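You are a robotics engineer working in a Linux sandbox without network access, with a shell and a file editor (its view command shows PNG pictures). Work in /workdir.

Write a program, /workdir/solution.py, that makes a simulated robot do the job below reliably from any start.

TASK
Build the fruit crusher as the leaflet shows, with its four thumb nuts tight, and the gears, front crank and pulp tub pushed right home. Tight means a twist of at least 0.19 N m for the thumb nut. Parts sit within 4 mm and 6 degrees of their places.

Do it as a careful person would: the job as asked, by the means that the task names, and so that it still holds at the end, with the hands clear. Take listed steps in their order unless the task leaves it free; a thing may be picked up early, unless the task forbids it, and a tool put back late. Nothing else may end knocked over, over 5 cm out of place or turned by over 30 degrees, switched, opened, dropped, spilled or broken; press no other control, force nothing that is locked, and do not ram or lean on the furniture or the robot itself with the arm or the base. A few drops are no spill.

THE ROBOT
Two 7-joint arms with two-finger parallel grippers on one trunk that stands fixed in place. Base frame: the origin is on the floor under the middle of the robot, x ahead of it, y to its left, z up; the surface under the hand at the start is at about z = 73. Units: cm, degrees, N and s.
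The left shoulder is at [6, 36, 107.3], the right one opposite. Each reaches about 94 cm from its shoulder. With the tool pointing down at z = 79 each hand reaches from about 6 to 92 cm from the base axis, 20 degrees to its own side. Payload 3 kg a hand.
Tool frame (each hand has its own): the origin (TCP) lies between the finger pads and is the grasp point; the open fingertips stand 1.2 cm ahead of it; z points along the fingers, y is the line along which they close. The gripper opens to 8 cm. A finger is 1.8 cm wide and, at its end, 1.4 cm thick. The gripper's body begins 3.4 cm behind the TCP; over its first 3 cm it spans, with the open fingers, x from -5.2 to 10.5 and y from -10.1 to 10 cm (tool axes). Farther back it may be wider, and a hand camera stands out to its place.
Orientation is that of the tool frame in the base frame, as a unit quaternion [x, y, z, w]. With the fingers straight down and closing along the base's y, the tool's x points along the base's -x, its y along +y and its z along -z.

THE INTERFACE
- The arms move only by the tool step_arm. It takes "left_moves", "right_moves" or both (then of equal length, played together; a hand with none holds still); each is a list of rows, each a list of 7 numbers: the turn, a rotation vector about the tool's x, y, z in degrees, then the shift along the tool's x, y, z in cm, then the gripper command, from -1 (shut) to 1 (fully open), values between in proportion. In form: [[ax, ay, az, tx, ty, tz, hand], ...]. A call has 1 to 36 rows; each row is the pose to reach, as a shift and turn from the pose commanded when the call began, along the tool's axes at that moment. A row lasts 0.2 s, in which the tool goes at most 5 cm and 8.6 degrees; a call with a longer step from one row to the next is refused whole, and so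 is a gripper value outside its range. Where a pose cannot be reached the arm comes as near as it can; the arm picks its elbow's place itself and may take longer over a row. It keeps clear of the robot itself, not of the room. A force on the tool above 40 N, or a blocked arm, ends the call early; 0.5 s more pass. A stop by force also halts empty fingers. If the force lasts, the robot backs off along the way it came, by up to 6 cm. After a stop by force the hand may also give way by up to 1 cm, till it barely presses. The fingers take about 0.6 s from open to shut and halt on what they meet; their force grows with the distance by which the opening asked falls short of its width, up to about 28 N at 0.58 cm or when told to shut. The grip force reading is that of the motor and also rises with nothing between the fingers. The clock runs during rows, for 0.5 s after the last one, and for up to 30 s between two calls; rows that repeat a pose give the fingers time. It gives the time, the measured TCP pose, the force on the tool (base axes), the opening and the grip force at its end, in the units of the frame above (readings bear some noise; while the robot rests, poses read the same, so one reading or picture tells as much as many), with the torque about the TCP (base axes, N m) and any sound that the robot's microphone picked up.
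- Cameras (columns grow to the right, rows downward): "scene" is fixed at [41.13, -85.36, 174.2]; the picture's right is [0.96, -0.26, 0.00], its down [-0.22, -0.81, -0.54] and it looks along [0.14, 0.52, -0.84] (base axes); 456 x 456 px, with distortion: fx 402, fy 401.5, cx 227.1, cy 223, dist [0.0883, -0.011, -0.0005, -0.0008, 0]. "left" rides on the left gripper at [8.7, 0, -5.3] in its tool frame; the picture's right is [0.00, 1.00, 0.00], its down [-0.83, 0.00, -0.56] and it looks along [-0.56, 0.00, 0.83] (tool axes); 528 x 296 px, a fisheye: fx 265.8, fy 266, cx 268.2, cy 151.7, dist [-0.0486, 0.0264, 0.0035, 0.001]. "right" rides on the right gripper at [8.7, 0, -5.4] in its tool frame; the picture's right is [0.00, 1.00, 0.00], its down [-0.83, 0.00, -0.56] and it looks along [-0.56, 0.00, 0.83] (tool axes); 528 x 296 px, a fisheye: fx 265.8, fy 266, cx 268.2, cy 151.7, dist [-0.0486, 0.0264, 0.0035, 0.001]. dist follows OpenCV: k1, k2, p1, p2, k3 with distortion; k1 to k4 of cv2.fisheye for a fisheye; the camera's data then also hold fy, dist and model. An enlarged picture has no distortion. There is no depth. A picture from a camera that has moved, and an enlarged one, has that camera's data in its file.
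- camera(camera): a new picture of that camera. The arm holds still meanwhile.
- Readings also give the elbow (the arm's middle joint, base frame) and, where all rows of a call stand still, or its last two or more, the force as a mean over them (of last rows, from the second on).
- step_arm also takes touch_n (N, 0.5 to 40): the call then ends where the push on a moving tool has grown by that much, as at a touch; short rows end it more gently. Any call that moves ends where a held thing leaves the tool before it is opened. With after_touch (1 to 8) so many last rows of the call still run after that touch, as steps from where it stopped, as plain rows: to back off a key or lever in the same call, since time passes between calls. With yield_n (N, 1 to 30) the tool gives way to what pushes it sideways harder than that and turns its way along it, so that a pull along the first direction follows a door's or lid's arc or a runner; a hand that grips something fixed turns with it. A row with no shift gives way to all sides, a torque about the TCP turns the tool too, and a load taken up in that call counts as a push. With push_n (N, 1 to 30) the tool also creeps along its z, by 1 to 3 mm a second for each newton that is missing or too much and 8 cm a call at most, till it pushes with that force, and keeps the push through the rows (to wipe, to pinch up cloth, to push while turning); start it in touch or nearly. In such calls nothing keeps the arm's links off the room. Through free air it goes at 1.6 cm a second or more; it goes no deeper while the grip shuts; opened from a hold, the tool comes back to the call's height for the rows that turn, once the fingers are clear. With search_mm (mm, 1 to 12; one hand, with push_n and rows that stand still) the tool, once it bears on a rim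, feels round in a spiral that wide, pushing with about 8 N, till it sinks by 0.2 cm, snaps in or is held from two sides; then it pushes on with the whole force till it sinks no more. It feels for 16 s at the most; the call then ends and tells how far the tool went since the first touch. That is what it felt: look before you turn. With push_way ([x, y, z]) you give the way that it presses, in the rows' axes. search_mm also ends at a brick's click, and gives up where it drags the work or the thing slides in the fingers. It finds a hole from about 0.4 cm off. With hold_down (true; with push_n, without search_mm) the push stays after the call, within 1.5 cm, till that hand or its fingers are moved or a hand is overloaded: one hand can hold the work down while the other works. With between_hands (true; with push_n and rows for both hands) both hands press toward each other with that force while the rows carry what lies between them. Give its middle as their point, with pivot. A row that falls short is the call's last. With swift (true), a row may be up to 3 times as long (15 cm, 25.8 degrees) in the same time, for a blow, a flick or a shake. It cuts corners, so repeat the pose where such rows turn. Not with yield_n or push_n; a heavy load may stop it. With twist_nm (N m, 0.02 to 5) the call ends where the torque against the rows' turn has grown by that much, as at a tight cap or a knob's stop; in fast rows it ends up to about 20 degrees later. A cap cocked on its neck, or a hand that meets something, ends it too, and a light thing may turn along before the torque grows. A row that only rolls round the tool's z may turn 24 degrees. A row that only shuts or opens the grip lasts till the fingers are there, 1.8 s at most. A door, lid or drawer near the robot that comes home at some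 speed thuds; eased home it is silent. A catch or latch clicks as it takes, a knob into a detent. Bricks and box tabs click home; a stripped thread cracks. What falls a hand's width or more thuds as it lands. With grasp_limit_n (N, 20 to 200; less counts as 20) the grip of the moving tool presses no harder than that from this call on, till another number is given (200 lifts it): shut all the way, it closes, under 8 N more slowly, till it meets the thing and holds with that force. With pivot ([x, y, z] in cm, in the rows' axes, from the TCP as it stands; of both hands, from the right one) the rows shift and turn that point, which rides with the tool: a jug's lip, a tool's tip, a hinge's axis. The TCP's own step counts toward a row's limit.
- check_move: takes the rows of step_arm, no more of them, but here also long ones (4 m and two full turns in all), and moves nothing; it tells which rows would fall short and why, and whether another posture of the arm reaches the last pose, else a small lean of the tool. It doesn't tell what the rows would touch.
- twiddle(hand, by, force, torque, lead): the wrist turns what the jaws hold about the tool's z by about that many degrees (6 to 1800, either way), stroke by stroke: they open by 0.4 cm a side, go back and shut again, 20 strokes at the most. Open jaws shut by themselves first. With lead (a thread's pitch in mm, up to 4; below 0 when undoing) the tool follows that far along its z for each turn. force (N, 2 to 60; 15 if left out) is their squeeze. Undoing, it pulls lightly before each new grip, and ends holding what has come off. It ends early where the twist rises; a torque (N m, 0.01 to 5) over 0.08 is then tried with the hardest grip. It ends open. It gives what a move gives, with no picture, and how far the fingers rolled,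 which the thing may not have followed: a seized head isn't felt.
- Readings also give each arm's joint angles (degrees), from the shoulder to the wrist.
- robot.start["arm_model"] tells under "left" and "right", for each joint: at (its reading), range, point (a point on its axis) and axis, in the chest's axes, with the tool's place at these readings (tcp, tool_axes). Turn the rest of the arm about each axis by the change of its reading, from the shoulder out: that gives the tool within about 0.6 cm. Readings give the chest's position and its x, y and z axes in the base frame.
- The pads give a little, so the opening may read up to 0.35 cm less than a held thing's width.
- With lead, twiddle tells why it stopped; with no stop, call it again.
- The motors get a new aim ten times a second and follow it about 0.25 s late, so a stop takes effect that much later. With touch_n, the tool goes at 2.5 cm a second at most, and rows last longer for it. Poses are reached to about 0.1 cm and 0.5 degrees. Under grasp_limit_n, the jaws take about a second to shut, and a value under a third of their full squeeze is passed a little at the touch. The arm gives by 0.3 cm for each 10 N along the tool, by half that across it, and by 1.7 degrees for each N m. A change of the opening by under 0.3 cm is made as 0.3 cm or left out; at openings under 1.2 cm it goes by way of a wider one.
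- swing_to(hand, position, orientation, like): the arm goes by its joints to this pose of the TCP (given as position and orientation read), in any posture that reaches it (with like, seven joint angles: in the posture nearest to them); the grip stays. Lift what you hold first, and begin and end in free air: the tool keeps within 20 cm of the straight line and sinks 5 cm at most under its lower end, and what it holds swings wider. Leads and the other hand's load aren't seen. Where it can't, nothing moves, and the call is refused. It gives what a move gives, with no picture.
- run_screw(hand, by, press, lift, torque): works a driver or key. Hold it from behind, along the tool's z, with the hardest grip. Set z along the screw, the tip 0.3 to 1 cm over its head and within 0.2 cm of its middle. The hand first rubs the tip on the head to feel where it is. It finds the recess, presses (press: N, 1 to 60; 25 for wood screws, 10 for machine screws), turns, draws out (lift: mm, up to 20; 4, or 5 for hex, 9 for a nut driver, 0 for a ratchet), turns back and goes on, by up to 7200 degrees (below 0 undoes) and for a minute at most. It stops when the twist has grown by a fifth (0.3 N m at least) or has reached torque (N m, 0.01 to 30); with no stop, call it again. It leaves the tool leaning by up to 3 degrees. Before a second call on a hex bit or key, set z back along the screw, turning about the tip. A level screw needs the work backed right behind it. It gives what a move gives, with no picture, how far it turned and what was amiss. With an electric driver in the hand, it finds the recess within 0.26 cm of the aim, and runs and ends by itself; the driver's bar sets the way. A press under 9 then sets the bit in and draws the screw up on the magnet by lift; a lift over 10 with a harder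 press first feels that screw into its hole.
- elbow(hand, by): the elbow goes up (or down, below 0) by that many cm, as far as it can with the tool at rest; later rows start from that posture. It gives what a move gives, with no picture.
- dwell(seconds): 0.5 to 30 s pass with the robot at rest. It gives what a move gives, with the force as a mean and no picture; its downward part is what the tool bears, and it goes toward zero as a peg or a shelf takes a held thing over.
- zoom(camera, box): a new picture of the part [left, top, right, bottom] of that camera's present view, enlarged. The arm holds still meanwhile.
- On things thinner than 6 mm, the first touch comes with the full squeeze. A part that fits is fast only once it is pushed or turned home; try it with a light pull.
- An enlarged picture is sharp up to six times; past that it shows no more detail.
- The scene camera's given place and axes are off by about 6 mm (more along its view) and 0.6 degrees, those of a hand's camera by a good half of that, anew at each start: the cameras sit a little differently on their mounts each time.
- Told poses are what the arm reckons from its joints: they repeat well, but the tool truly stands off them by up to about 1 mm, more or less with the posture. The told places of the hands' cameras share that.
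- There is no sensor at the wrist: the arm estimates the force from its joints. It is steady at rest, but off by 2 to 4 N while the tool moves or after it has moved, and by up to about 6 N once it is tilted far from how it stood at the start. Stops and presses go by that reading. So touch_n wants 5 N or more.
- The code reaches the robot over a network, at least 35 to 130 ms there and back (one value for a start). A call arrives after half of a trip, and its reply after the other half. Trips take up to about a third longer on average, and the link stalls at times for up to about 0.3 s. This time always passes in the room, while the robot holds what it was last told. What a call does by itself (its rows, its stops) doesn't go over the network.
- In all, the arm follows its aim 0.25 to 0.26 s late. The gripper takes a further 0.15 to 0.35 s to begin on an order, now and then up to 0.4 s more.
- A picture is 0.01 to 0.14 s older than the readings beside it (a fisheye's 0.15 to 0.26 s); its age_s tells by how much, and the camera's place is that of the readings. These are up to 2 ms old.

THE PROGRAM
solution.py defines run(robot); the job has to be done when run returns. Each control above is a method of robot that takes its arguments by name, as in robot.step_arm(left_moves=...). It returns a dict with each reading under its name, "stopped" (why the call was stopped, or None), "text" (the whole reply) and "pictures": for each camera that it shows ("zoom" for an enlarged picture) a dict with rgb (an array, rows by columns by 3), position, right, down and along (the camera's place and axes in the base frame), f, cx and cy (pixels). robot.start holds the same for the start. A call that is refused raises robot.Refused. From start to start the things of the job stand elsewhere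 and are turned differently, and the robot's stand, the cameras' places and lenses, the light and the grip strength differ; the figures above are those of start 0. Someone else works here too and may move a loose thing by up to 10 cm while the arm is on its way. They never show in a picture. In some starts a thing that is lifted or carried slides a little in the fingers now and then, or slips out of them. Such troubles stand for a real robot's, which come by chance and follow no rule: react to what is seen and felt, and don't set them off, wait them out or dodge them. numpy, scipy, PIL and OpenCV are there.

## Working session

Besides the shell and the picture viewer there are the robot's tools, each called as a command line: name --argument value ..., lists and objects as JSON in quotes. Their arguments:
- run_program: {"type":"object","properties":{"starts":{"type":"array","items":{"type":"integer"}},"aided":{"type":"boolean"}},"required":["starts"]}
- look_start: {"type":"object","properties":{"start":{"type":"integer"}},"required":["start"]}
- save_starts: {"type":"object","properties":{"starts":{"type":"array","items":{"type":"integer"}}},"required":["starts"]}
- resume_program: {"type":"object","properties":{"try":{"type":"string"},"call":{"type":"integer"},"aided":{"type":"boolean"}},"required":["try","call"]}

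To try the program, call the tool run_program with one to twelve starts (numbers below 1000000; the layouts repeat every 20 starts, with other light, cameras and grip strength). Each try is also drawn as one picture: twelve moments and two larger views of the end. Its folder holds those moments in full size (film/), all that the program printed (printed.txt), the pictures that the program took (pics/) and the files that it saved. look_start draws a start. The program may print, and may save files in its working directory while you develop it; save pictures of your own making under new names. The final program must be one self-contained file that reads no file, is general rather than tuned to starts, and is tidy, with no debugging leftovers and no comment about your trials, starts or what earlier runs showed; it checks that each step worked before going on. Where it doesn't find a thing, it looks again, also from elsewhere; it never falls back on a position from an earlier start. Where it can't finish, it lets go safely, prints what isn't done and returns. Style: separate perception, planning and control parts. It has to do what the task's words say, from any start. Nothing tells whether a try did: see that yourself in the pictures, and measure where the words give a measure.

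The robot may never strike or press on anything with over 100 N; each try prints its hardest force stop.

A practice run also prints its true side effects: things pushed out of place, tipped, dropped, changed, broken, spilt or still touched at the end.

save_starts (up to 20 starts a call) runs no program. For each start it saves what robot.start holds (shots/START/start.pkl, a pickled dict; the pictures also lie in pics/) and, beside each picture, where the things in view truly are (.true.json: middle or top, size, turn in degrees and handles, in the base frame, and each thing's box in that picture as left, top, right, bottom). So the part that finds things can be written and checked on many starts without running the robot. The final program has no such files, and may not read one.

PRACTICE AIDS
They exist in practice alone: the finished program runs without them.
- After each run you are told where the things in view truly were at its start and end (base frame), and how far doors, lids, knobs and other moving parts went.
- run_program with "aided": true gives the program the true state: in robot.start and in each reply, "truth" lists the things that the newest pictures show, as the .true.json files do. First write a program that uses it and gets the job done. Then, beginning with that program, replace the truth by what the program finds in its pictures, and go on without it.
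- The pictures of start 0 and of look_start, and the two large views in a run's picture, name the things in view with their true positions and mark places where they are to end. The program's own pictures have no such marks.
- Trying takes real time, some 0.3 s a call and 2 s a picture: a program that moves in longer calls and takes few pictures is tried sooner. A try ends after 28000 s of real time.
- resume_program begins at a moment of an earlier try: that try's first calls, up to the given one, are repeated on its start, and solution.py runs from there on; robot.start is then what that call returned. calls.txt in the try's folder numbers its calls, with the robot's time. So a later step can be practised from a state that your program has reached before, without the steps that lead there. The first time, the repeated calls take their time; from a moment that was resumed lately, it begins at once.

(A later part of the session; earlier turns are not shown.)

```bash
cd /workdir && cat src/40_kin.py; awk '/===== 18|===== .*tub/{f=1} f' runs/037_start198/log.txt | grep -v -e '\. dwell' -e '\. zoom' | cut -c1-420 | head -50
```

```text
# ======================================================================================
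# Planning
# ======================================================================================

FOREARM_RADIUS = 5.5


class Kinematics:
    """One arm's joints, for telling beforehand which poses it reaches with room to spare."""

    def __init__(self, model, chest):
        self.at = np.array(model["at"], float)
        self.low, self.high = np.array(model["range"], float).T
        self.points = apply(chest, model["point"])
        self.axes = unit(np.array(model["axis"]) @ chest[:3, :3].T)
        tool = shift(*model["tcp"])
        tool[:3, :3] = Rotation.from_matrix(np.array(model["tool_axes"]).T).as_matrix()
        self.tool = chest @ tool
        self.shoulder = self.points[0]

    def forward(self, joints):
        """Tool poses, and each joint's point and axis, for rows of joint angles."""
        chain = np.tile(np.eye(4), (len(joints), 1, 1))
        points, axes = [], []
        for point, axis, angles in zip(self.points, self.axes, np.radians(joints - self.at).T):
            points.append(chain[:, :3, :3] @ point + chain[:, :3, 3])
            axes.append(chain[:, :3, :3] @ axis)
            link = np.tile(np.eye(4), (len(joints), 1, 1))
            link[:, :3, :3] = Rotation.from_rotvec(np.outer(angles, axis)).as_matrix()
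            link[:, :3, 3] = point - link[:, :3, :3] @ point
            chain = chain @ link
        return chain @ self.tool, np.stack(points, 1), np.stack(axes, 1)

    def forearm(self, joints):
        """For rows of joint angles, the middles of balls of FOREARM_RADIUS that cover the forearm."""
        _, points, axes = self.forward(joints)
        back = unit(points[:, 3] - points[:, 5])
        return np.stack([points[:, 5] + along * back + aside * axes[:, 5]
                         for along in (0, 7, 14, 21) for aside in (-5, 0, 5)], axis=1)

    def bearing(self, point):
        return heading(np.asarray(point)[:2] - self.shoulder[:2])

    def _descend(self, joints, targets, ease, low, high):
        """Moves the joints toward the targets within limits. Tells which have arrived."""
        for _ in range(22):
            poses, points, axes = self.forward(joints)
            spin = Rotation.from_matrix(targets[:, :3, :3] @ poses[:, :3, :3].transpose(0, 2, 1))
            error = np.c_[(targets[:, :3, 3] - poses[:, :3, 3]) / 30, spin.as_rotvec()][..., None]
            levers = np.cross(axes, poses[:, None, :3, 3] - points) / 30
            jacobian = np.concatenate([levers, axes], axis=2)
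            free = ease * np.where((joints > low) & (joints < high), 1, 0.05)
            jacobian = jacobian * free[..., None]
            damping = 0.001 + 0.02 * np.abs(error).max(axis=1, keepdims=True)
            normal = jacobian.transpose(0, 2, 1) @ jacobian + damping * np.eye(6)
            step = np.degrees(jacobian @ np.linalg.solve(normal, error))[..., 0] * free
            step *= np.minimum(1, 20 / (np.abs(step).max(axis=1, keepdims=True) + 1e-9))
            joints = np.clip(joints + step, low, high)
        return joints, np.abs(error).max(axis=(1, 2)) < 0.006

    def _room(self, joints):
        room = np.minimum(joints - self.low, self.high - joints)
        room[:, 2] = 40 - np.abs(joints[:, 2]) / 2
        room[:, 3] = np.minimum(3 * room[:, 3], joints[:, 3] - 33)
        room[:, 4] -= 50
        room[:, 6] -= 15
        return room.min(axis=1)

    def solve(self, targets):
        """Joint angles for each pose, and their room in degrees (below 0: not reached).

        The elbow stays up, unless swinging it aside spares the wrist its limits.
        """
        targets = np.array(targets)
        joints = np.tile([0, 10, 0, 115, 0, 60, 0.0], (len(targets), 1))
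        wrists = targets[:, :3, 3] - 20 * targets[:, :3, 2]
        joints[:, 0] = self.axes[0, 2] * heading((wrists - self.shoulder).T)
        poses, _, axes = self.forward(joints)
        rest = Rotation.from_matrix(targets[:, :3, :3] @ poses[:, :3, :3].transpose(0, 2, 1))
        joints[:, 6] = np.einsum("ij,ij->i", rest.as_rotvec(degrees=True), axes[:, 6])
        spin_freely = np.eye(7)[6] * 360
        joints, arrived = self._descend(joints, targets, np.array([1, 1, 0.1, 1, 1, 1, 1]),
                                        self.low - spin_freely, self.high + spin_freely)
        middle = (self.low[6] + self.high[6]) / 2
        joints[:, 6] = middle + wrap(joints[:, 6] - middle)
        room = np.where(arrived, self._room(joints), -99)
        cramped = np.flatnonzero(arrived & (room < 6) & (joints[:, 3] > 90))
        if len(cramped):
            margin = np.array([10, 10, 0, 3, 70, 10, 25])
            swung, arrived = self._descend(joints[cramped], targets[cramped], np.ones(7),
                                           self.low + margin, self.high - margin)
            better = arrived & (self._room(swung) > 6)
            joints[cramped[better]], room[cramped[better]] = swung[better], 6
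        return joints, room


def bounds(shape, pose):
    corners = apply(pose, shape.corners)
    return corners.min(axis=0), corners.max(axis=0)


class Obstacles:
    """The table and what stands on it, as (shape, pose) pairs."""

    def __init__(self, level, bodies):
        self.level = level
        self.bodies = [(shape, pose, *bounds(shape, pose), apply(pose, shape.points))
                       for shape, pose in bodies]

    def forearm_room(self, forearms):
        """For each row of balls that cover a forearm, its distance from the obstacles."""
        balls = forearms.reshape(-1, 3)
        least = np.full(len(balls), FOREARM_RADIUS + 10)
        for shape, pose, low, high, _ in self.bodies:
            to_bounds = np.linalg.norm(balls - np.clip(balls, low, high), axis=1)
            near = to_bounds < least
            if near.any():
                to_shape = np.maximum(shape.distance(apply(inverse(pose), balls[near])), to_bounds[near])
                least[near] = np.minimum(least[near], to_shape)
        return least.reshape(len(forearms), -1).min(axis=1) - FOREARM_RADIUS

    def clearance(self, movers, enough=3.0, table=True):
        """The least distance of the moving bodies from the obstacles, up to `enough`."""
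        least = enough
        for shape, pose in movers:
            low, high = bounds(shape, pose)
            if table:
                least = min(least, low[2] - self.level)
            own = apply(pose, shape.points)
            for other, place, other_low, other_high, points in self.bodies:
                margin = max(least, 0)
                start = np.maximum(low, other_low) - margin
                end = np.minimum(high, other_high) + margin
                if (start > end).any():
                    continue
                for solid, at, probes in ((other, place, own), (shape, pose, points)):
                    probes = probes[((probes > start) & (probes < end)).all(axis=1)]
                    if len(probes):
                        least = min(least, solid.distance(apply(inverse(at), probes)).min())
        return least


def route(kinematics, joints, start, goal, movers, obstacles, margin=2.5):
    """Poses that lead up, across as the joints go, and down, no higher than obstacles demand.

    `movers` gives the hand's bodies, with its load, at a tool pose.
    """
    final = kinematics.solve([goal])[0][0]
    count = 2 + int(max(gap(start, goal)[0] / 2.5, np.abs(final - joints)[3:].max() / 10))
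    fractions = np.linspace(0, 1, count)
    swing = kinematics.forward(np.linspace(joints, final, count))[0]
    first, last = twist_between(swing[0], start), twist_between(swing[-1], goal)
    across = [nudged(pose, first + part * (last - first)) for pose, part in zip(swing, fractions)]
    for pose, z in zip(across, np.linspace(start[2, 3], goal[2, 3], count)):
        pose[2, 3] = z

    def raised(pose):
        return shift(z=max(0, height - pose[2, 3])) @ pose

    height = min(start[2, 3], goal[2, 3])
    for pose in across:
        while obstacles.clearance(movers(raised(pose)), margin) < margin:
            height = max(height, pose[2, 3]) + 1
    return [raised(pose) for pose in across] + [goal]
[665 2312s] ===== 18 pulp tub
[665 2312s] action Move left tub [48.95 -3.   75.42] 2.568 direct
[666 2315s]   . step_arm r 18 [ -0.28   0.72  60.34  25.09 -57.81  -8.97  -0.72]  p [ 19.85 -75.98 111.62] F [-0.7 -0.6 -0.9] M [-0.06 -0.05  0.02] w 1.08 g 0.1 j [-17 -35 -46 135 -25  73  11] 
[667 2316s]   . elbow r 0  {'by': 30} p [ 19.91 -75.95 111.62] F [ 0.  -1.1  0.7] M [ 0.01  0.09 -0.01] w 1.08 g 0.1 j [-43 -26 -25 136 -12  69  -1] 
[667 2316s]     T right hand out of reach, approached as far as the arm can: row 1
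[668 2318s]   . step_arm l 18 [-19.42  -4.54 122.88  13.04 -51.15  15.57  -0.1 ]  p [57.78 39.01 95.97] F [-1.7  0.6 -0.8] M [-0.15 -0.14  0.06] w 3.55 g 0.0 j [ -6   3   5 134 -25  41 -45] 
[669 2320s]   . step_arm l 17 [-15.43  -7.63  95.8  -33.61 -36.12  -2.22  -0.1 ]  p [40.39 -5.69 84.17] F [-0.4  0.7 -1.7] M [ 0.02 -0.19  0.  ] w 3.55 g 0.0 j [ 25  23  26 129 -47  33 -72] 
[671 2321s] locate tub [-0.05  0.03  0.04  0.1  -0.13  0.01] 0.859
[672 2322s]   . step_arm l 4 [-0.06  0.27 -0.12 -0.04 -0.01  3.57 -0.1 ]  p [41.3  -5.41 80.72] F [ 0.4  0.8 -1.6] M [ 0.01 -0.07  0.02] w 3.55 g 0.1 j [ 26  28  23 127 -53  30 -69] 
[673 2324s]   . step_arm l 10 [-0.06  0.27 -0.12 -0.04 -0.02  3.98 -0.1 ] {'touch_n': 10} p [42.19 -5.07 76.84] F [-1.4  0.7 -0.5] M [-0.03 -0.29  0.03] w 3.55 g 0.0 j [ 29  34  19 124 -59  28 -64] 
[674 2325s]   . step_arm l 1 [ 0.  0.  0.  0.  0.  0. -1.]  p [42.19 -5.08 76.86] F [-1.2  0.6  0.3] M [ 0.01 -0.23  0.03] w 2.4 g 31.3 j [ 29  34  19 124 -59  28 -64] 
[675 2327s]   . step_arm l 7 [ 0.   -0.    0.    1.32  0.03 -4.82 -1.  ]  p [42.22 -5.11 81.88] F [-1.4 -1.1 -2.9] M [ 0.12 -0.25 -0.01] w 2.4 g 31.5 j [ 25  27  23 127 -52  31 -70] 
[677 2330s] load tub [ 0.02 -0.02 -0.02  0.23 -0.11 -0.16] 0.687
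[678 2335s]   . step_arm l 21 [ -4.52  -0.27  17.61 -22.07  11.91 -26.67  -1.  ]  p [ 23.66 -22.45 101.84] F [-3.2 -1.1 -3.4] M [ 0.12 -0.39  0.09] w 2.4 g 31.3 j [ 36  17  44 110 -31  59 -81] 
[678 2335s]     T left hand out of reach, approached as far as the arm can: row 18 (row 18: the arm would meet the other arm; short by 2.1 cm and 1.0 degrees)
[679 2336s]   . step_arm l 4 [-1.23  0.28  3.3  -4.71  2.32 -1.27 -1.  ]  p [ 23.66 -22.43 101.84] F [-3.  -1.  -3.5] M [ 0.13 -0.4   0.06] w 2.4 g 30.9 j [ 36  17  44 110 -31  59 -81] 
[679 2336s]     T left hand out of reach, approached as far as the arm can: row 1 (row 1: the arm would meet the other arm; short by 0.9 cm and 1.0 degrees)
[679 2336s] SETBACK pulp tub the left arm fell short 
[681 2342s]   . step_arm l 12 [  3.15   0.63 -14.15  18.97 -16.21   4.59  -1.  ]  p [ 42.23  -5.19 102.39] F [-2.4 -1.1 -2.6] M [ 0.07 -0.36 -0.01] w 2.4 g 30.8 j [ 17   1  35 127 -20  49 -98] 
[682 2353s]   . step_arm l 36 [-0.12 -0.12 -0.4  -5.52 -0.21 19.79 -1.  ] {'touch_n': 14} p [42.2  -5.24 81.77] F [-1.1 -0.4 -2.3] M [ 0.11 -0.18  0.06] w 2.4 g 31.2 j [ 25  27  23 127 -53  31 -70] 
[683 2357s]   . step_arm l 14 [ 0.29 -0.15  0.11 -1.3  -0.21  4.75 -1.  ] {'touch_n': 10} p [42.19 -5.08 76.9 ] F [ 0.3  0.3 -0.6] M [ 0.08 -0.02  0.16] w 2.4 g 31.1 j [ 28  34  19 124 -60  28 -64] 
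[684 2358s]   . step_arm l 1 [ 0.   0.   0.   0.   0.   0.  -0.2]  p [42.17 -5.09 76.92] F [-0.3 -0.4 -1.9] M [ 0.13 -0.14  0.14] w 3.19 g 0.1 j [ 28  34  19 124 -59  28 -64] 
[685 2360s]   . step_arm l 8 [ 0.   0.   0.   0.   0.  -7.5 -0.2]  p [40.23 -5.63 84.13] F [-1.3  0.9 -2.5] M [-0.11 -0.27  0.01] w 3.19 g 0.1 j [ 24  23  26 130 -48  32 -71] 
[687 2362s] locate tub [-0.02  0.   -0.01  0.05  0.21 -0.12] 0.863
[687 2362s] action Move left tub [48.83 -2.92 75.47] 2.505 direct
[688 2364s]   . step_arm l 7 [ 0.18  0.06 -0.06  0.08  0.03  0.02 -0.1 ]  p [40.36 -5.62 84.12] F [-2.7  0.7 -1.1] M [ 0.1  -0.28  0.14] w 3.6 g 0.0 j [ 24  23  27 130 -48  32 -71] 
[690 2366s] locate tub [-0.01  0.02  0.    0.07  0.05 -0.  ] 0.858
[691 2367s]   . step_arm l 4 [ 0.38  0.05 -0.02 -0.07 -0.01  3.48 -0.1 ]  p [41.14 -5.36 80.71] F [-1.8 -0.5 -1.6] M [ 0.02 -0.3   0.16] w 3.6 g 0.0 j [ 26  28  23 127 -54  31 -68] 
[692 2369s]   . step_arm l 10 [-0.15 -0.27 -0.09  0.02  0.02  3.98 -0.1 ] {'touch_n': 10} p [42.2  -5.09 76.94] F [-0.4 -0.6 -1.1] M [-0.02 -0.17  0.15] w 3.6 g 0.1 j [ 28  34  20 124 -59  29 -64] 
[693 2370s]   . step_arm l 1 [ 0.  0.  0.  0.  0.  0. -1.]  p [42.21 -5.09 76.95] F [-0.3 -1.3 -2.2] M [ 0.07 -0.14  0.14] w 2.4 g 31.1 j [ 28  34  20 124 -59  29 -64] 
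[694 2373s]   . step_arm l 7 [ 0.    0.   -0.    1.33 -0.01 -4.82 -1.  ]  p [42.19 -5.   81.87] F [-1.9  1.3 -0.9] M [-0.13 -0.09 -0.15] w 2.4 g 31.2 j [ 24  27  24 127 -52  32 -70] 
[696 2377s] load tub [-0.01 -0.02  0.02 -0.12 -0.95 -0.14] 0.689
[697 2385s]   . step_arm l 21 [ -4.79   0.73  17.72 -21.85  11.73 -27.72  -1.  ]  p [ 23.39 -22.56 102.94] F [ 0.  -1.1 -1.9] M [ 0.07 -0.01 -0.01] w 2.4 g 30.7 j [ 35  17  45 110 -31  61 -82] 
[697 2385s]     T left hand out of reach, approached as far as the arm can: row 18 (row 18: the arm would meet the other arm; short by 1.7 cm and 1.0 degrees)
[698 2386s]   . step_arm l 4 [-0.96  0.67  2.92 -4.42  2.26 -1.14 -1.  ]  p [ 23.41 -22.54 102.96] F [ 0.3 -0.9 -2. ] M [ 0.05  0.01 -0.01] w 2.4 g 31.2 j [ 35  17  45 110 -31  61 -82] 
[698 2386s]     T left hand out of reach, approached as far as the arm can: row 1 (row 1: the arm would meet the other arm; short by 0.9 cm and 1.0 degrees)
[698 2386s] SETBACK pulp tub the left arm fell short 
[700 2392s]   . step_arm l 12 [  4.11   0.96 -14.77  18.86 -16.4    5.76  -1.  ]  p [ 42.33  -5.12 102.54] F [ 0.3  0.  -0.4] M [-0.08 -0.13 -0.04] w 2.4 g 30.5 j [ 17   1  36 126 -22  50 -96] 
[701 2407s]   . step_arm l 36 [-0.21 -0.18 -0.34 -5.94  0.14 19.7  -1.  ] {'touch_n': 14} p [42.23 -5.18 81.97] F [-1.1 -2.  -1.9] M [ 0.21 -0.15  0.16] w 2.4 g 31.0 j [ 23  27  27 127 -54  33 -68] 
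[702 2412s]   . step_arm l 14 [ 0.02  0.11  0.15 -1.38 -0.06  4.81 -1.  ] {'touch_n': 10} p [42.2  -5.14 76.97] F [-1.5 -0.1 -2.8] M [ 0.11 -0.29 -0.02] w 2.4 g 31.2 j [ 26  34  22 124 -61  31 -62] 
[703 2413s]   . step_arm l 1 [ 0.   0.   0.   0.   0.   0.  -0.2]  p [42.2  -5.14 76.98] F [-1.8  0.  -1. ] M [ 0.   -0.37 -0.1 ] w 3.19 g 0.0 j [ 26  34  22 124 -61  31 -62] 
[704 2415s]   . step_arm l 8 [ 0.   0.   0.   0.   0.  -7.5 -0.2]  p [40.21 -5.84 84.16] F [ 0.1  2.5 -1.6] M [-0.19 -0.08 -0.09] w 3.19 g 0.1 j [ 23  24  29 129 -51  35 -69] 
[706 2417s] locate tub [-0.08 -0.11 -0.1  -0.04  0.22  0.04] 0.833
[706 2417s] action Move left tub [48.77 -2.98 75.48] 3.084 direct
[707 2420s]   . step_arm l 7 [-0.06 -1.06 -0.02  0.07  0.01  0.05 -0.1 ]  p [40.25 -5.79 84.14] F [-2.1  0.8 -0.6] M [-0.14 -0.35  0.02] w 3.6 g 0.1 j [ 22  24  30 129 -50  35 -70] 
[709 2422s] locate tub [-0.    0.    0.01  0.01  0.25  0.01] 0.852
[710 2423s]   . step_arm l 4 [-0.2  -0.39 -0.3   0.05  0.08  3.49 -0.1 ]  p [41.2  -5.59 80.76] F [-1.3  1.1  0.3] M [-0.08 -0.2   0.05] w 3.6 g 0.2 j [ 24  29  26 127 -55  32 -67] 
[711 2425s]   . step_arm l 10 [ 0.14 -0.09  0.33  0.01 -0.06  3.97 -0.1 ] {'touch_n': 10} p [42.18 -5.23 76.95] F [-0.1 -1.1  1.1] M [ 0.08 -0.13  0.1 ] w 3.6 g 0.1 j [ 26  34  22 124 -60  30 -64] 
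[712 2426s]   . step_arm l 1 [ 0.  0.  0.  0.  0.  0. -1.]  p [42.19 -5.22 76.92] F [-0.6 -0.7  1.1] M [ 0.11 -0.24  0.11] w 2.4 g 30.9 j [ 26  34  22 124 -60  30 -64] 
[713 2428s]   . step_arm l 7 [-0.    0.    0.    1.3  -0.01 -4.83 -1.  ]  p [42.15 -5.19 81.96] F [-2.8  1.4 -3.1] M [-0.1  -0.36 -0.09] w 2.4 g 30.4 j [ 22  27  27 127 -53  33 -70] 
```

```bash
cd /workdir && cat src/42_plan.py
```

```text
def tilted(yaw, lean=0):
    """The tool's attitude from above.

    At yaw 0 the jaws close along y and the camera is toward -x; `lean` raises the camera.
    """
    return turn(Z, yaw) @ turn(Y, lean) @ POINTING_DOWN


def hold(point, yaw, lean=0):
    """The tool's pose with the middle of its pads at a point."""
    return shift(*point) @ tilted(yaw, lean) @ shift(z=-PAD_MIDDLE)


def leeway(arm, obstacles, poses):
    """For each tool pose, the joints' room in degrees.

    It counts for less where the forearm comes near a thing or the other shoulder, and where
    the arm has failed to get before.
    """
    poses, kinematics = np.array(poses), arm.kinematics
    joints, room = kinematics.solve(poses)
    balls = kinematics.forearm(joints)
    to_shoulder = np.linalg.norm(balls - kinematics.shoulder * [1, -1, 1], axis=2).min(axis=1)
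    room = np.minimum(room, 6 * np.minimum(obstacles.forearm_room(balls), to_shoulder - 20))
    for missed in arm.missed:
        room -= 25 * (np.abs(poses - missed) < [0.3, 0.3, 0.3, 3]).all(axis=(1, 2))
    return room


def viewpoints(arm, obstacles, target, distance, yaw, lean):
    """Clear, reachable tool poses that aim the camera at a point, nearest to the wish first."""
    lens = apply(arm.mount, [0, 0, distance])
    changes = sorted(itertools.product(range(-90, 91, 30), range(-40, 41, 10)),
                     key=lambda change: abs(change[0]) + 2 * abs(change[1]))
    poses = [shift(*target) @ tilted(yaw + swing, lean + tip) @ shift(*-lens)
             for swing, tip in changes if -35 <= lean + tip <= 45]
    for pose, room in zip(poses, leeway(arm, obstacles, poses)):
        if room > 8 and obstacles.clearance(hand_bodies(pose, 8)) >= 3:
            yield pose


def face_views(arm, obstacles, gear):
    """Tool poses from which a gear's face shows aslant, the plainest and handiest first."""
    def flaw(tool):
        sight = (tool @ arm.mount)[:3, 2]
        awkward = abs(wrap(heading(sight) - arm.kinematics.bearing(gear.middle)))
        return abs(abs(sight @ gear.pose[:3, 1]) - 0.62) + awkward / 1200

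    axis = heading(gear.pose[:3, 1])
    sides = [viewpoints(arm, obstacles, gear.middle, 22, yaw, -5) for yaw in (axis, axis + 180)]
    return sorted((tool for side in sides for tool in itertools.islice(side, 6)), key=flaw)


Grip = collections.namedtuple("Grip", "pose width cost", defaults=[0])
Move = collections.namedtuple("Move", "cost thing arm grip symmetry goal")
Stroke = collections.namedtuple("Stroke", "cost thing arm opening path")

PAD_MIDDLE, HOVER, SPARE_OPENING, HANG = 0.33, 7.5, 1.2, 60
STATIONS = {"right": [(-12, -4), (-14, -22), (-8, -38), (14, -38), (24, -24), (16, -4)],
            "left": [(16, 20), (14, 46), (-8, 46), (-10, 26), (-14, 8)]}
AS_IT_LIES = [np.eye(4)]
HALF_TURNS = [np.eye(4), turn(Z, 180)]
QUARTER_ROLLS = [turn(Y, angle) for angle in range(0, 360, 90)]
SYMMETRIES = {
    "block": HALF_TURNS, "hopper": HALF_TURNS, "crank": AS_IT_LIES, "tub": AS_IT_LIES,
    "roller": [roll @ turn(Y, play) for roll in QUARTER_ROLLS for play in (0, 7.5, -7.5, 17, -17)],
    "bar": [half @ turn(X, angle) for half in HALF_TURNS for angle in (0, 180)],
    "gear": [half @ roll for half in HALF_TURNS for roll in QUARTER_ROLLS],
    "nut": [turn(Z, angle) for angle in range(0, 360, 30)]}
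# Grips with which a part can go to its seat.
FITTING_GRIPS = {
    "block": [Grip(hold((0, 0, 0.57), yaw, lean), 2.5, abs(lean) / 30)
              for yaw in (0, 180) for lean in (0, 15, -15, 30)],
    "roller": [Grip(hold((0, -8.35, 0), 90, lean), 0.9, (lean + 18) / 9) for lean in (-18, -9, 0)],
    "bar": [Grip(hold((x, 0, 0.66 + abs(lean) / 130), yaw, lean), 1.68, abs(x) / 3 + abs(lean) / 30)
            for x in (0, 2.6, -2.6) for yaw in (0, 180) for lean in (0, 15, -15)],
    "nut": [Grip(hold((0, 0, 1.35), yaw, lean), 2.64, abs(lean) / 2)
            for yaw in range(0, 360, 30) for lean in (0, 6, -6)],
    "gear": [Grip(turn(Y, roll) @ hold((0, 0, 1.75), yaw), 1.39)
             for roll in (0, 15, -15, 30) for yaw in (0, 180)],
    "crank": [Grip(turn(Y, flip) @ hold((0, -1.25, 0.1), yaw), 2.19, yaw > 90)
              for flip in (0, 180) for yaw in (90, 270)],
    "hopper": [Grip(hold((x, y, 7.2), yaw + 90 * (y == 0), lean), 0.3, abs(lean) / 30)
               for x, y in ((0, 6.85), (0, -6.85), (7.35, 0), (-7.35, 0))
               for yaw in (0, 180) for lean in (0, 20)],
    "tub": [Grip(hold((-8.7, 0, 3.6), yaw, lean), 2.4, abs(lean) / 30)
            for yaw in (0, 180) for lean in (0, 15, -15)]}
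# Where else a part can be pinched to shift it: a point, the way the jaws close, and the width.
PINCHES = {
    "block": [((0, 0, 0), Y, 2.5), ((0, 0.9, 0), X, 3.3), ((0, -0.9, 0), X, 3.3),
              ((0, 0, 0), (1.65, 1.25, 0), 4.14), ((0, 0, 0), (1.65, -1.25, 0), 4.14),
              ((1, 0, 0), Z, 2.6), ((-1, 0, 0), Z, 2.6)],
    "roller": [((0, 0, 0), apply(turn(Y, roll), X), 4.96) for roll in range(0, 180, 30)],
    "bar": [((x, 0, 0), Y, 1.68) for x in (0, 3, -3, 5, -5)],
    "nut": [((0, 0, 0), Z, 3.2)]
    + [((0, 0, 0.9), apply(turn(Z, yaw), X), 2.64) for yaw in range(0, 180, 30)],
    "gear": [((0, 0, 0), Y, 1.39)]
    + [((0, 0, 0), apply(turn(Y, roll), X), 5.9) for roll in range(0, 180, 30)],
    "crank": [((0, -1.25, 0), X, 2.19), ((0, -1.45, 0), Y, 2.9), ((7, -5.12, 0), Y, 5.55)]
    + [((7, y, 0), X, 2.14) for y in (-3.8, -4.6, -6)]
    + [((x, -2.62, 0), Y, 0.55) for x in (2.3, 3.5, 4.7)],
    "hopper": [((0, side * 6.85, 7.2), Y, 0.3) for side in SIGNS]
    + [((side * 7.35, 0, 7.2), X, 0.3) for side in SIGNS],
    "tub": [((-8.7, 0, 3.6), Y, 2.4), ((6.25, 0, 4.2), X, 0.3)]
    + [((-0.8, side * 4.15, 4.2), Y, 0.3) for side in SIGNS]}
# Grips near the ends of a bar, by which it can be drawn but not lifted.
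END_GRIPS = {end: [Grip(hold((end * x, 0, 0.66 + lean / 130), yaw, sign * end * lean), 1.68)
                   for lean in (0, 15, 22, 30, 42) for x in (7, 8.5, 9.2)
                   for yaw, sign in ((0, 1), (180, -1))] for end in SIGNS}
# How far from upright a part can be let go so that it still falls upright.
TIPPING = {"block": 31, "nut": 10, "gear": 8}


def slant(kind, pose):
    """How far a block, a nut or a gear is tipped from standing upright."""
    height = np.hypot(pose[2, 0], pose[2, 2]) if kind == "gear" else pose[2, 2]
    return np.degrees(np.arccos(np.clip(height, -1, 1)))


def carrying_grips(thing, level, leans=(0, 7, -7, 15, -15, 22, -22, 30, 42)):
    """Grips from above on a part, however it lies."""
    grips = []
    top = bounds(thing.shape, thing.pose)[1][2]
    for point, closing, width in PINCHES[thing.kind]:
        point, closing = apply(thing.pose, point), unit(thing.pose[:3, :3] @ closing)
        point[2] = max(point[2], top - max(1.3, width / 2))
        lever = np.linalg.norm((point - thing.middle)[:2])
        for side, lean in itertools.product(SIGNS, leans):
            tool = hold(point, heading(closing) + 90 * side, lean)
            tool[2, 3] += max(0, level + 0.2 - bounds(FINGER, tool)[0][2])
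            if abs(closing[2]) < 0.27:
                grips.append(Grip(inverse(thing.pose) @ tool, width, lever / 4 + width / 3))
    return grips


def way_out(kind, grip, pose):
    """The poses through which a part is lifted.

    A roller held by its square is too heavy to stay level, so it is swung up to hang.
    """
    if kind != "roller" or grip.width > 1:
        return [shift(z=height) @ pose for height in (2.5, 5)]
    hinge = shift(*apply(pose, [0, 6.1, 0]) - 0.65 * Z) @ turn(Z, heading(pose[:3, 1]) - 90)
    swing = [shift(z=tilt / HANG) @ hinge @ turn(X, -tilt) @ inverse(hinge) @ pose
             for tilt in np.linspace(0, HANG, 7)[1:]]
    return swing + [shift(z=4) @ swing[-1]]


def lowering(pose):
    """The poses through which a part is set down on the table."""
    return [shift(z=height) @ pose for height in (12, 8, 3, 0)]


def pushes(point, way, run_up, attitudes):
    """For each attitude, tool poses that come down and then drive the fingertips to a point."""
    paths = []
    for attitude in attitudes:
        corners = PAD.corners * [1, 0, 1]
        tip = corners[np.argmax(apply(attitude, corners) @ (way - Z))]
        end = shift(*point) @ attitude @ shift(*-tip)
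        start = shift(*-run_up * way) @ end
        paths.append([shift(z=5) @ start, start, end])
    return paths


def cheapest(plans):
    return min(filter(None, plans), key=lambda plan: plan.cost, default=None)


class Planner:
    """Chooses which arm works on which part, and how."""

    def __init__(self, scene, arms):
        self.scene, self.arms = scene, arms

    def _obstacles(self, thing):
        return Obstacles(self.scene.level, self.scene.bodies(thing))

    @staticmethod
    def _strain(arm, obstacles, paths):
        """For each list of tool poses, a cost for nearness to the arm's limits; inf if beyond."""
        room = leeway(arm, obstacles, [pose for path in paths for pose in path])
        room = np.minimum.reduceat(room, np.cumsum([0] + [len(path) for path in paths[:-1]]))
        return np.where(room > 2, 1.5 * (1 - np.minimum(room, 24) / 24) ** 2, np.inf)

    @staticmethod
    def _tightness(obstacles, path, opening, least):
        """A cost for how near the hand comes to things.

        It is inf if a finger is nearer than `least`, or the rest nearer than twice that.
        """
        room = 1.0
        for shape, pose in (body for tool in path for body in hand_bodies(tool, opening)):
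            berth = 0 if shape is FINGER else least
            room = obstacles.clearance([(shape, pose)], room + berth, table=False) - berth
            height = bounds(shape, pose)[0][2] - obstacles.level
            if room <= least or height < (0 if shape is FINGER else 0.5):
                return np.inf
        return 2 * (1 - room)

    def move(self, thing, pose, symmetries, grips, goals):
        """The cheapest way of taking a part from a pose to one of the goals, or None.

        A goal is a list of the part's poses on its way in; it is let go at the last one.
        """
        picks, puts = {}, {}
        for (g, grip), (s, symmetry) in itertools.product(enumerate(grips), enumerate(symmetries)):
            tool = pose @ symmetry @ grip.pose
            if tool[2, 2] < -0.45:
                lift = way_out(thing.kind, grip, pose @ symmetry)
                picks[g, s] = [tool, tool @ shift(z=-3), tool @ shift(z=-HOVER),
                               lift[-1] @ grip.pose, shift(z=5) @ lift[-1] @ grip.pose]
        for g, (k, goal) in itertools.product({g for g, _ in picks}, enumerate(goals)):
            if (goal[-1] @ grips[g].pose)[2, 2] < -0.45:
                puts[g, k] = [step @ grips[g].pose for step in goal[::-1]]
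                puts[g, k].append(puts[g, k][0] @ shift(z=-4))
        if not puts:
            return None
        obstacles = self._obstacles(thing)

        @functools.cache
        def tightness(g, index, picking):
            if picking:
                return self._tightness(obstacles, picks[g, index], grips[g].width + SPARE_OPENING, 0.15)
            return self._tightness(obstacles, puts[g, index], grips[g].width + 0.3, 0)

        options = []
        for arm in self.arms:
            pick_strain = dict(zip(picks, self._strain(arm, obstacles, list(picks.values()))))
            put_strain = dict(zip(puts, self._strain(arm, obstacles, list(puts.values()))))
            for (g, s), k in itertools.product(picks, range(len(goals))):
                if np.isfinite(strain := pick_strain[g, s] + put_strain.get((g, k), np.inf)):
                    first, last = picks[g, s][0], puts[g, k][0]
                    distance, angle = gap(first, last)
                    leaning = 2 + first[2, 2] + last[2, 2]
                    cost = grips[g].cost + strain + distance / 100 + angle / 400 + 6 * leaning
                    options.append((cost, g, s, k, arm))
        best = Move(np.inf, *[None] * 5)
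        for cost, g, s, k, arm in sorted(options, key=lambda option: option[0]):
            for index, picking in ((s, True), (k, False)):
                if cost < best.cost:
                    cost += tightness(g, index, picking)
            if cost < best.cost:
                best = Move(cost, thing, arm, grips[g], symmetries[s], goals[k])
        return best if best.thing else None

    def stroke(self, thing, paths, opening):
        """The best of several paths of the empty hand, given in the frame's axes, or None."""
        placed = [[self.scene.frame @ blend(start, end, part) for start, end in zip(path, path[1:])
                   for part in (0, 0.33, 0.67, 1)] for path in paths]
        obstacles = self._obstacles(thing)
        costs = [self._tightness(obstacles, path, opening, 0.05) + 0.5 * rank / len(paths)
                 for rank, path in enumerate(placed)]
        return cheapest(Stroke(cost, thing, arm, opening, path) for arm in self.arms
                        for path, cost in zip(paths, costs + self._strain(arm, obstacles, placed))
                        if np.isfinite(cost))

    def resting_places(self, thing, attitude):
        """For free spots on the table, the roomiest and handiest first: the ways to set it there."""
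        scene, shape = self.scene, thing.shape
        spots = apply(scene.frame, [(x, y, 0) for x in range(-24, 31, 2) for y in range(-50, 61, 2)])
        spots = spots[outside_by(scene.ground, spots) < 0]
        room = np.full(len(spots), 13.0)
        for other, pose in scene.bodies(thing):
            for corners in (apply(pose, solid) for solid in other.solids):
                below_hand = corners[:, 2].max() < scene.level + 4.2
                room = np.minimum(room, outside_by(ConvexHull(corners[:, :2]), spots) + 7 * below_hand)
        costs = np.linalg.norm(spots - thing.middle, axis=1) / 15 - room
        for arm in self.arms:
            reach = np.linalg.norm((spots - arm.kinematics.shoulder)[:, :2], axis=1)
            costs += np.maximum(np.abs(reach - 53) - 18, 0) / 3
        centred = shift(*-apply(attitude, shape.middle)[:2], -bounds(shape, attitude)[0][2]) @ attitude
        obstacles = self._obstacles(thing)
        for spot in distinct(spots[np.argsort(costs)], 3, 40):
            poses = [shift(*spot[:2], scene.level) @ turn(Z, yaw) @ centred for yaw in range(0, 360, 30)]
            yield [pose for pose in poses
                   if outside_by(scene.ground, apply(pose, shape.corners)).max() < 1.5
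                   and obstacles.clearance([(shape, pose)], 2, table=False) >= 2]

    def put_away(self, thing, arm, grip, origin):
        """The poses through which an arm can set down the part that it took from `origin`."""
        obstacles = self._obstacles(thing)
        for poses in itertools.chain([[origin]], self.resting_places(thing, origin)):
            for pose in poses:
                goal = [*way_out(thing.kind, grip, pose)[::-1], pose]
                path = [step @ grip.pose for step in goal]
                if np.isfinite(self._strain(arm, obstacles, [path])[0]) and np.isfinite(
                        self._tightness(obstacles, [shift(z=0.5) @ tool for tool in path],
                                        grip.width + 0.8, 0.2)):
                    return goal
        return [shift(z=5) @ origin, origin]

    def reaches(self, kind, *places):
        """Whether one arm can hold a part, in the usual grip, at all these places on the frame."""
        path = [self.scene.frame @ place @ FITTING_GRIPS[kind][0].pose for place in places]
        return any(arm.kinematics.solve(path)[1].min() > 2 for arm in self.arms)

    def to_seat(self, thing, pose, way_in):
        return self.move(thing, pose, SYMMETRIES[thing.kind], FITTING_GRIPS[thing.kind], [way_in])

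    def can_lift(self, thing, pose, grips):
        return self.move(thing, pose, AS_IT_LIES, grips, [[pose]]) is not None

    def relay(self, thing, way_in):
        """A move that sets a part down where it can be taken to its seat from, or None."""
        grips = carrying_grips(thing, self.scene.level)
        if not self.can_lift(thing, thing.pose, grips):
            return None
        found = []
        attitude = thing.pose if thing.kind in ("roller", "gear", "crank") else np.eye(4)
        for poses in self.resting_places(thing, attitude):
            for pose in poses:
                onward = self.to_seat(thing, pose, way_in)
                first = onward and self.move(thing, thing.pose, AS_IT_LIES, grips, [lowering(pose)])
                if first:
                    found.append(first._replace(cost=first.cost + onward.cost))
            if len(found) >= 8:
                break
        return cheapest(found)

    def turn_over(self, thing):
        """A move that tips a fallen part upright or, if it is upside down, onto its side. Or None."""
        kind, table = thing.kind, Obstacles(self.scene.level, [])

        def clears_table(grip, pose):
            lowered = shift(z=table.level - bounds(thing.shape, pose)[0][2]) @ pose
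            return np.isfinite(self._tightness(table, [lowered @ grip.pose], grip.width, 0))

        grips = [grip for grip in carrying_grips(thing, table.level, range(-36, 63, 3))
                 if clears_table(grip, thing.pose)]
        aim = 90 if slant(kind, thing.pose) > 135 else 0
        tippings = [(miss + 4 * grip.cost, grip, attitude) for grip in grips
                    for angle in (90, 83, 76, 68, 60, -60, -68, -76, -83, -90)
                    for attitude in [turn((thing.pose @ grip.pose)[:3, 1], angle) @ thing.pose]
                    if (miss := abs(slant(kind, attitude) - aim)) < (31 if aim else TIPPING[kind])
                    and clears_table(grip, attitude)]
        for _, grip, attitude in sorted(tippings, key=lambda tipping: tipping[0]):
            if self.can_lift(thing, thing.pose, [grip]):
                spots = itertools.islice(self.resting_places(thing, attitude), 12)
                goals = [lowering(pose) for poses in spots for pose in poses]
                if move := self.move(thing, thing.pose, AS_IT_LIES, [grip], goals):
                    return move
        return self.bring_out(thing)

    def bring_out(self, thing):
        """A move that takes a part, as it lies, to where there is more room. Or None."""
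        grips = carrying_grips(thing, self.scene.level)
        for poses in itertools.islice(self.resting_places(thing, thing.pose), 12):
            goals = [lowering(pose) for pose in poses
                     if min(np.divide(gap(pose, thing.pose), (4, 45))) > 1]
            if move := self.move(thing, thing.pose, AS_IT_LIES, grips, goals):
                return move
        return None

    def _frees(self, bar, way, distance, grips):
        """Whether a bar can slide so far along one of its own axes, and be gripped there."""
        poses = [bar.pose @ shift(*way * slid) for slid in (distance / 2, distance - 0.5, distance + 0.5)]
        bodies = [(bar.shape, pose) for pose in poses]
        return (self._obstacles(bar).clearance(bodies, 1, table=False) > 0.15
                and outside_by(self.scene.ground, apply(poses[-1], bar.shape.corners)).max() < 1.5
                and all(self.can_lift(bar, pose, grips) for pose in poses[1:]))

    def push_aside(self, bar, grips):
        """A stroke that pushes a bar sideways to where one of the grips reaches it, or None."""
        place = inverse(self.scene.frame) @ bar.pose
        for distance, side in itertools.product(range(2, 9), SIGNS):
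            if self._frees(bar, side * Y, distance, grips):
                way = side * place[:3, 1]
                attitudes = [tilted(heading(way) + yaw, sign * lean) for lean in (0, 5, 9, 14, 20)
                             for yaw, sign in ((0, 1), (180, -1))]
                points = apply(place, [(x, side * (distance - 0.87), 0) for x in (0, 3, -3)]) - 0.2 * Z
                paths = [path for point in points for path in pushes(point, way, distance + 0.4, attitudes)]
                if stroke := self.stroke(bar, paths, 8):
                    return stroke
        return None

    def draw_out(self, bar, grips):
        """A stroke that draws a bar by its end to where one of the grips reaches it, or None."""
        place = inverse(self.scene.frame) @ shift(*bar.middle[:2], self.scene.level + 0.49)
        place = place @ turn(Z, heading(bar.pose[:3, 0]))
        for distance, end in itertools.product(range(3, 22, 2), SIGNS):
            if self._frees(bar, end * X, distance, grips):
                paths = [[place @ grip.pose @ shift(z=-HOVER), place @ grip.pose,
                          place @ shift(end * distance, 0, 0.1) @ grip.pose] for grip in END_GRIPS[end]]
                if stroke := self.stroke(bar, paths, 1.68 + SPARE_OPENING):
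                    return stroke
        return None

    def slide_out(self, bar):
        """A stroke toward freeing a bar that lies too near something to be lifted, or None."""
        grips = carrying_grips(bar, self.scene.level)
        return (self.push_aside(bar, grips) or self.draw_out(bar, grips)
                or self.push_aside(bar, END_GRIPS[1] + END_GRIPS[-1]))

    def straddle(self, thing):
        """A stroke that brings the jaws round a small part from wherever there is room, or None."""
        middle = apply(inverse(self.scene.frame), thing.middle) + 0.2 * Z
        tools = [hold(middle, yaw, lean) for lean in (0, 15, -15, 30) for yaw in range(0, 360, 15)]
        return self.stroke(thing, [[tool @ shift(z=-HOVER), tool] for tool in tools], 2 * thing.shape.radius + 0.3)

    def next_action(self, kind, way_in):
        """What to do first to bring a loose part to its seat, or None.

        A part that lies on the frame goes first, and so do parts far from the right arm.
        """
        things = sorted(self.scene.loose(kind), key=lambda thing: -thing.middle[1])
        things = [thing for thing in things if thing.middle[2] > self.scene.level + 9] or things
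        fallen = [thing for thing in things if kind in TIPPING and slant(kind, thing.pose) > 45]
        standing = [thing for thing in things if thing not in fallen]
        direct = [move._replace(cost=move.cost - thing.middle[1] / 8) for thing in standing
                  if (move := self.to_seat(thing, thing.pose, way_in))]
        detours = itertools.chain((self.relay(thing, way_in) for thing in standing),
                                  (self.slide_out(thing) for thing in things if kind == "bar"),
                                  map(self.turn_over, fallen),
                                  (self.straddle(thing) for thing in things if kind in TIPPING))
        return cheapest(direct) or next(filter(None, detours), None)
```

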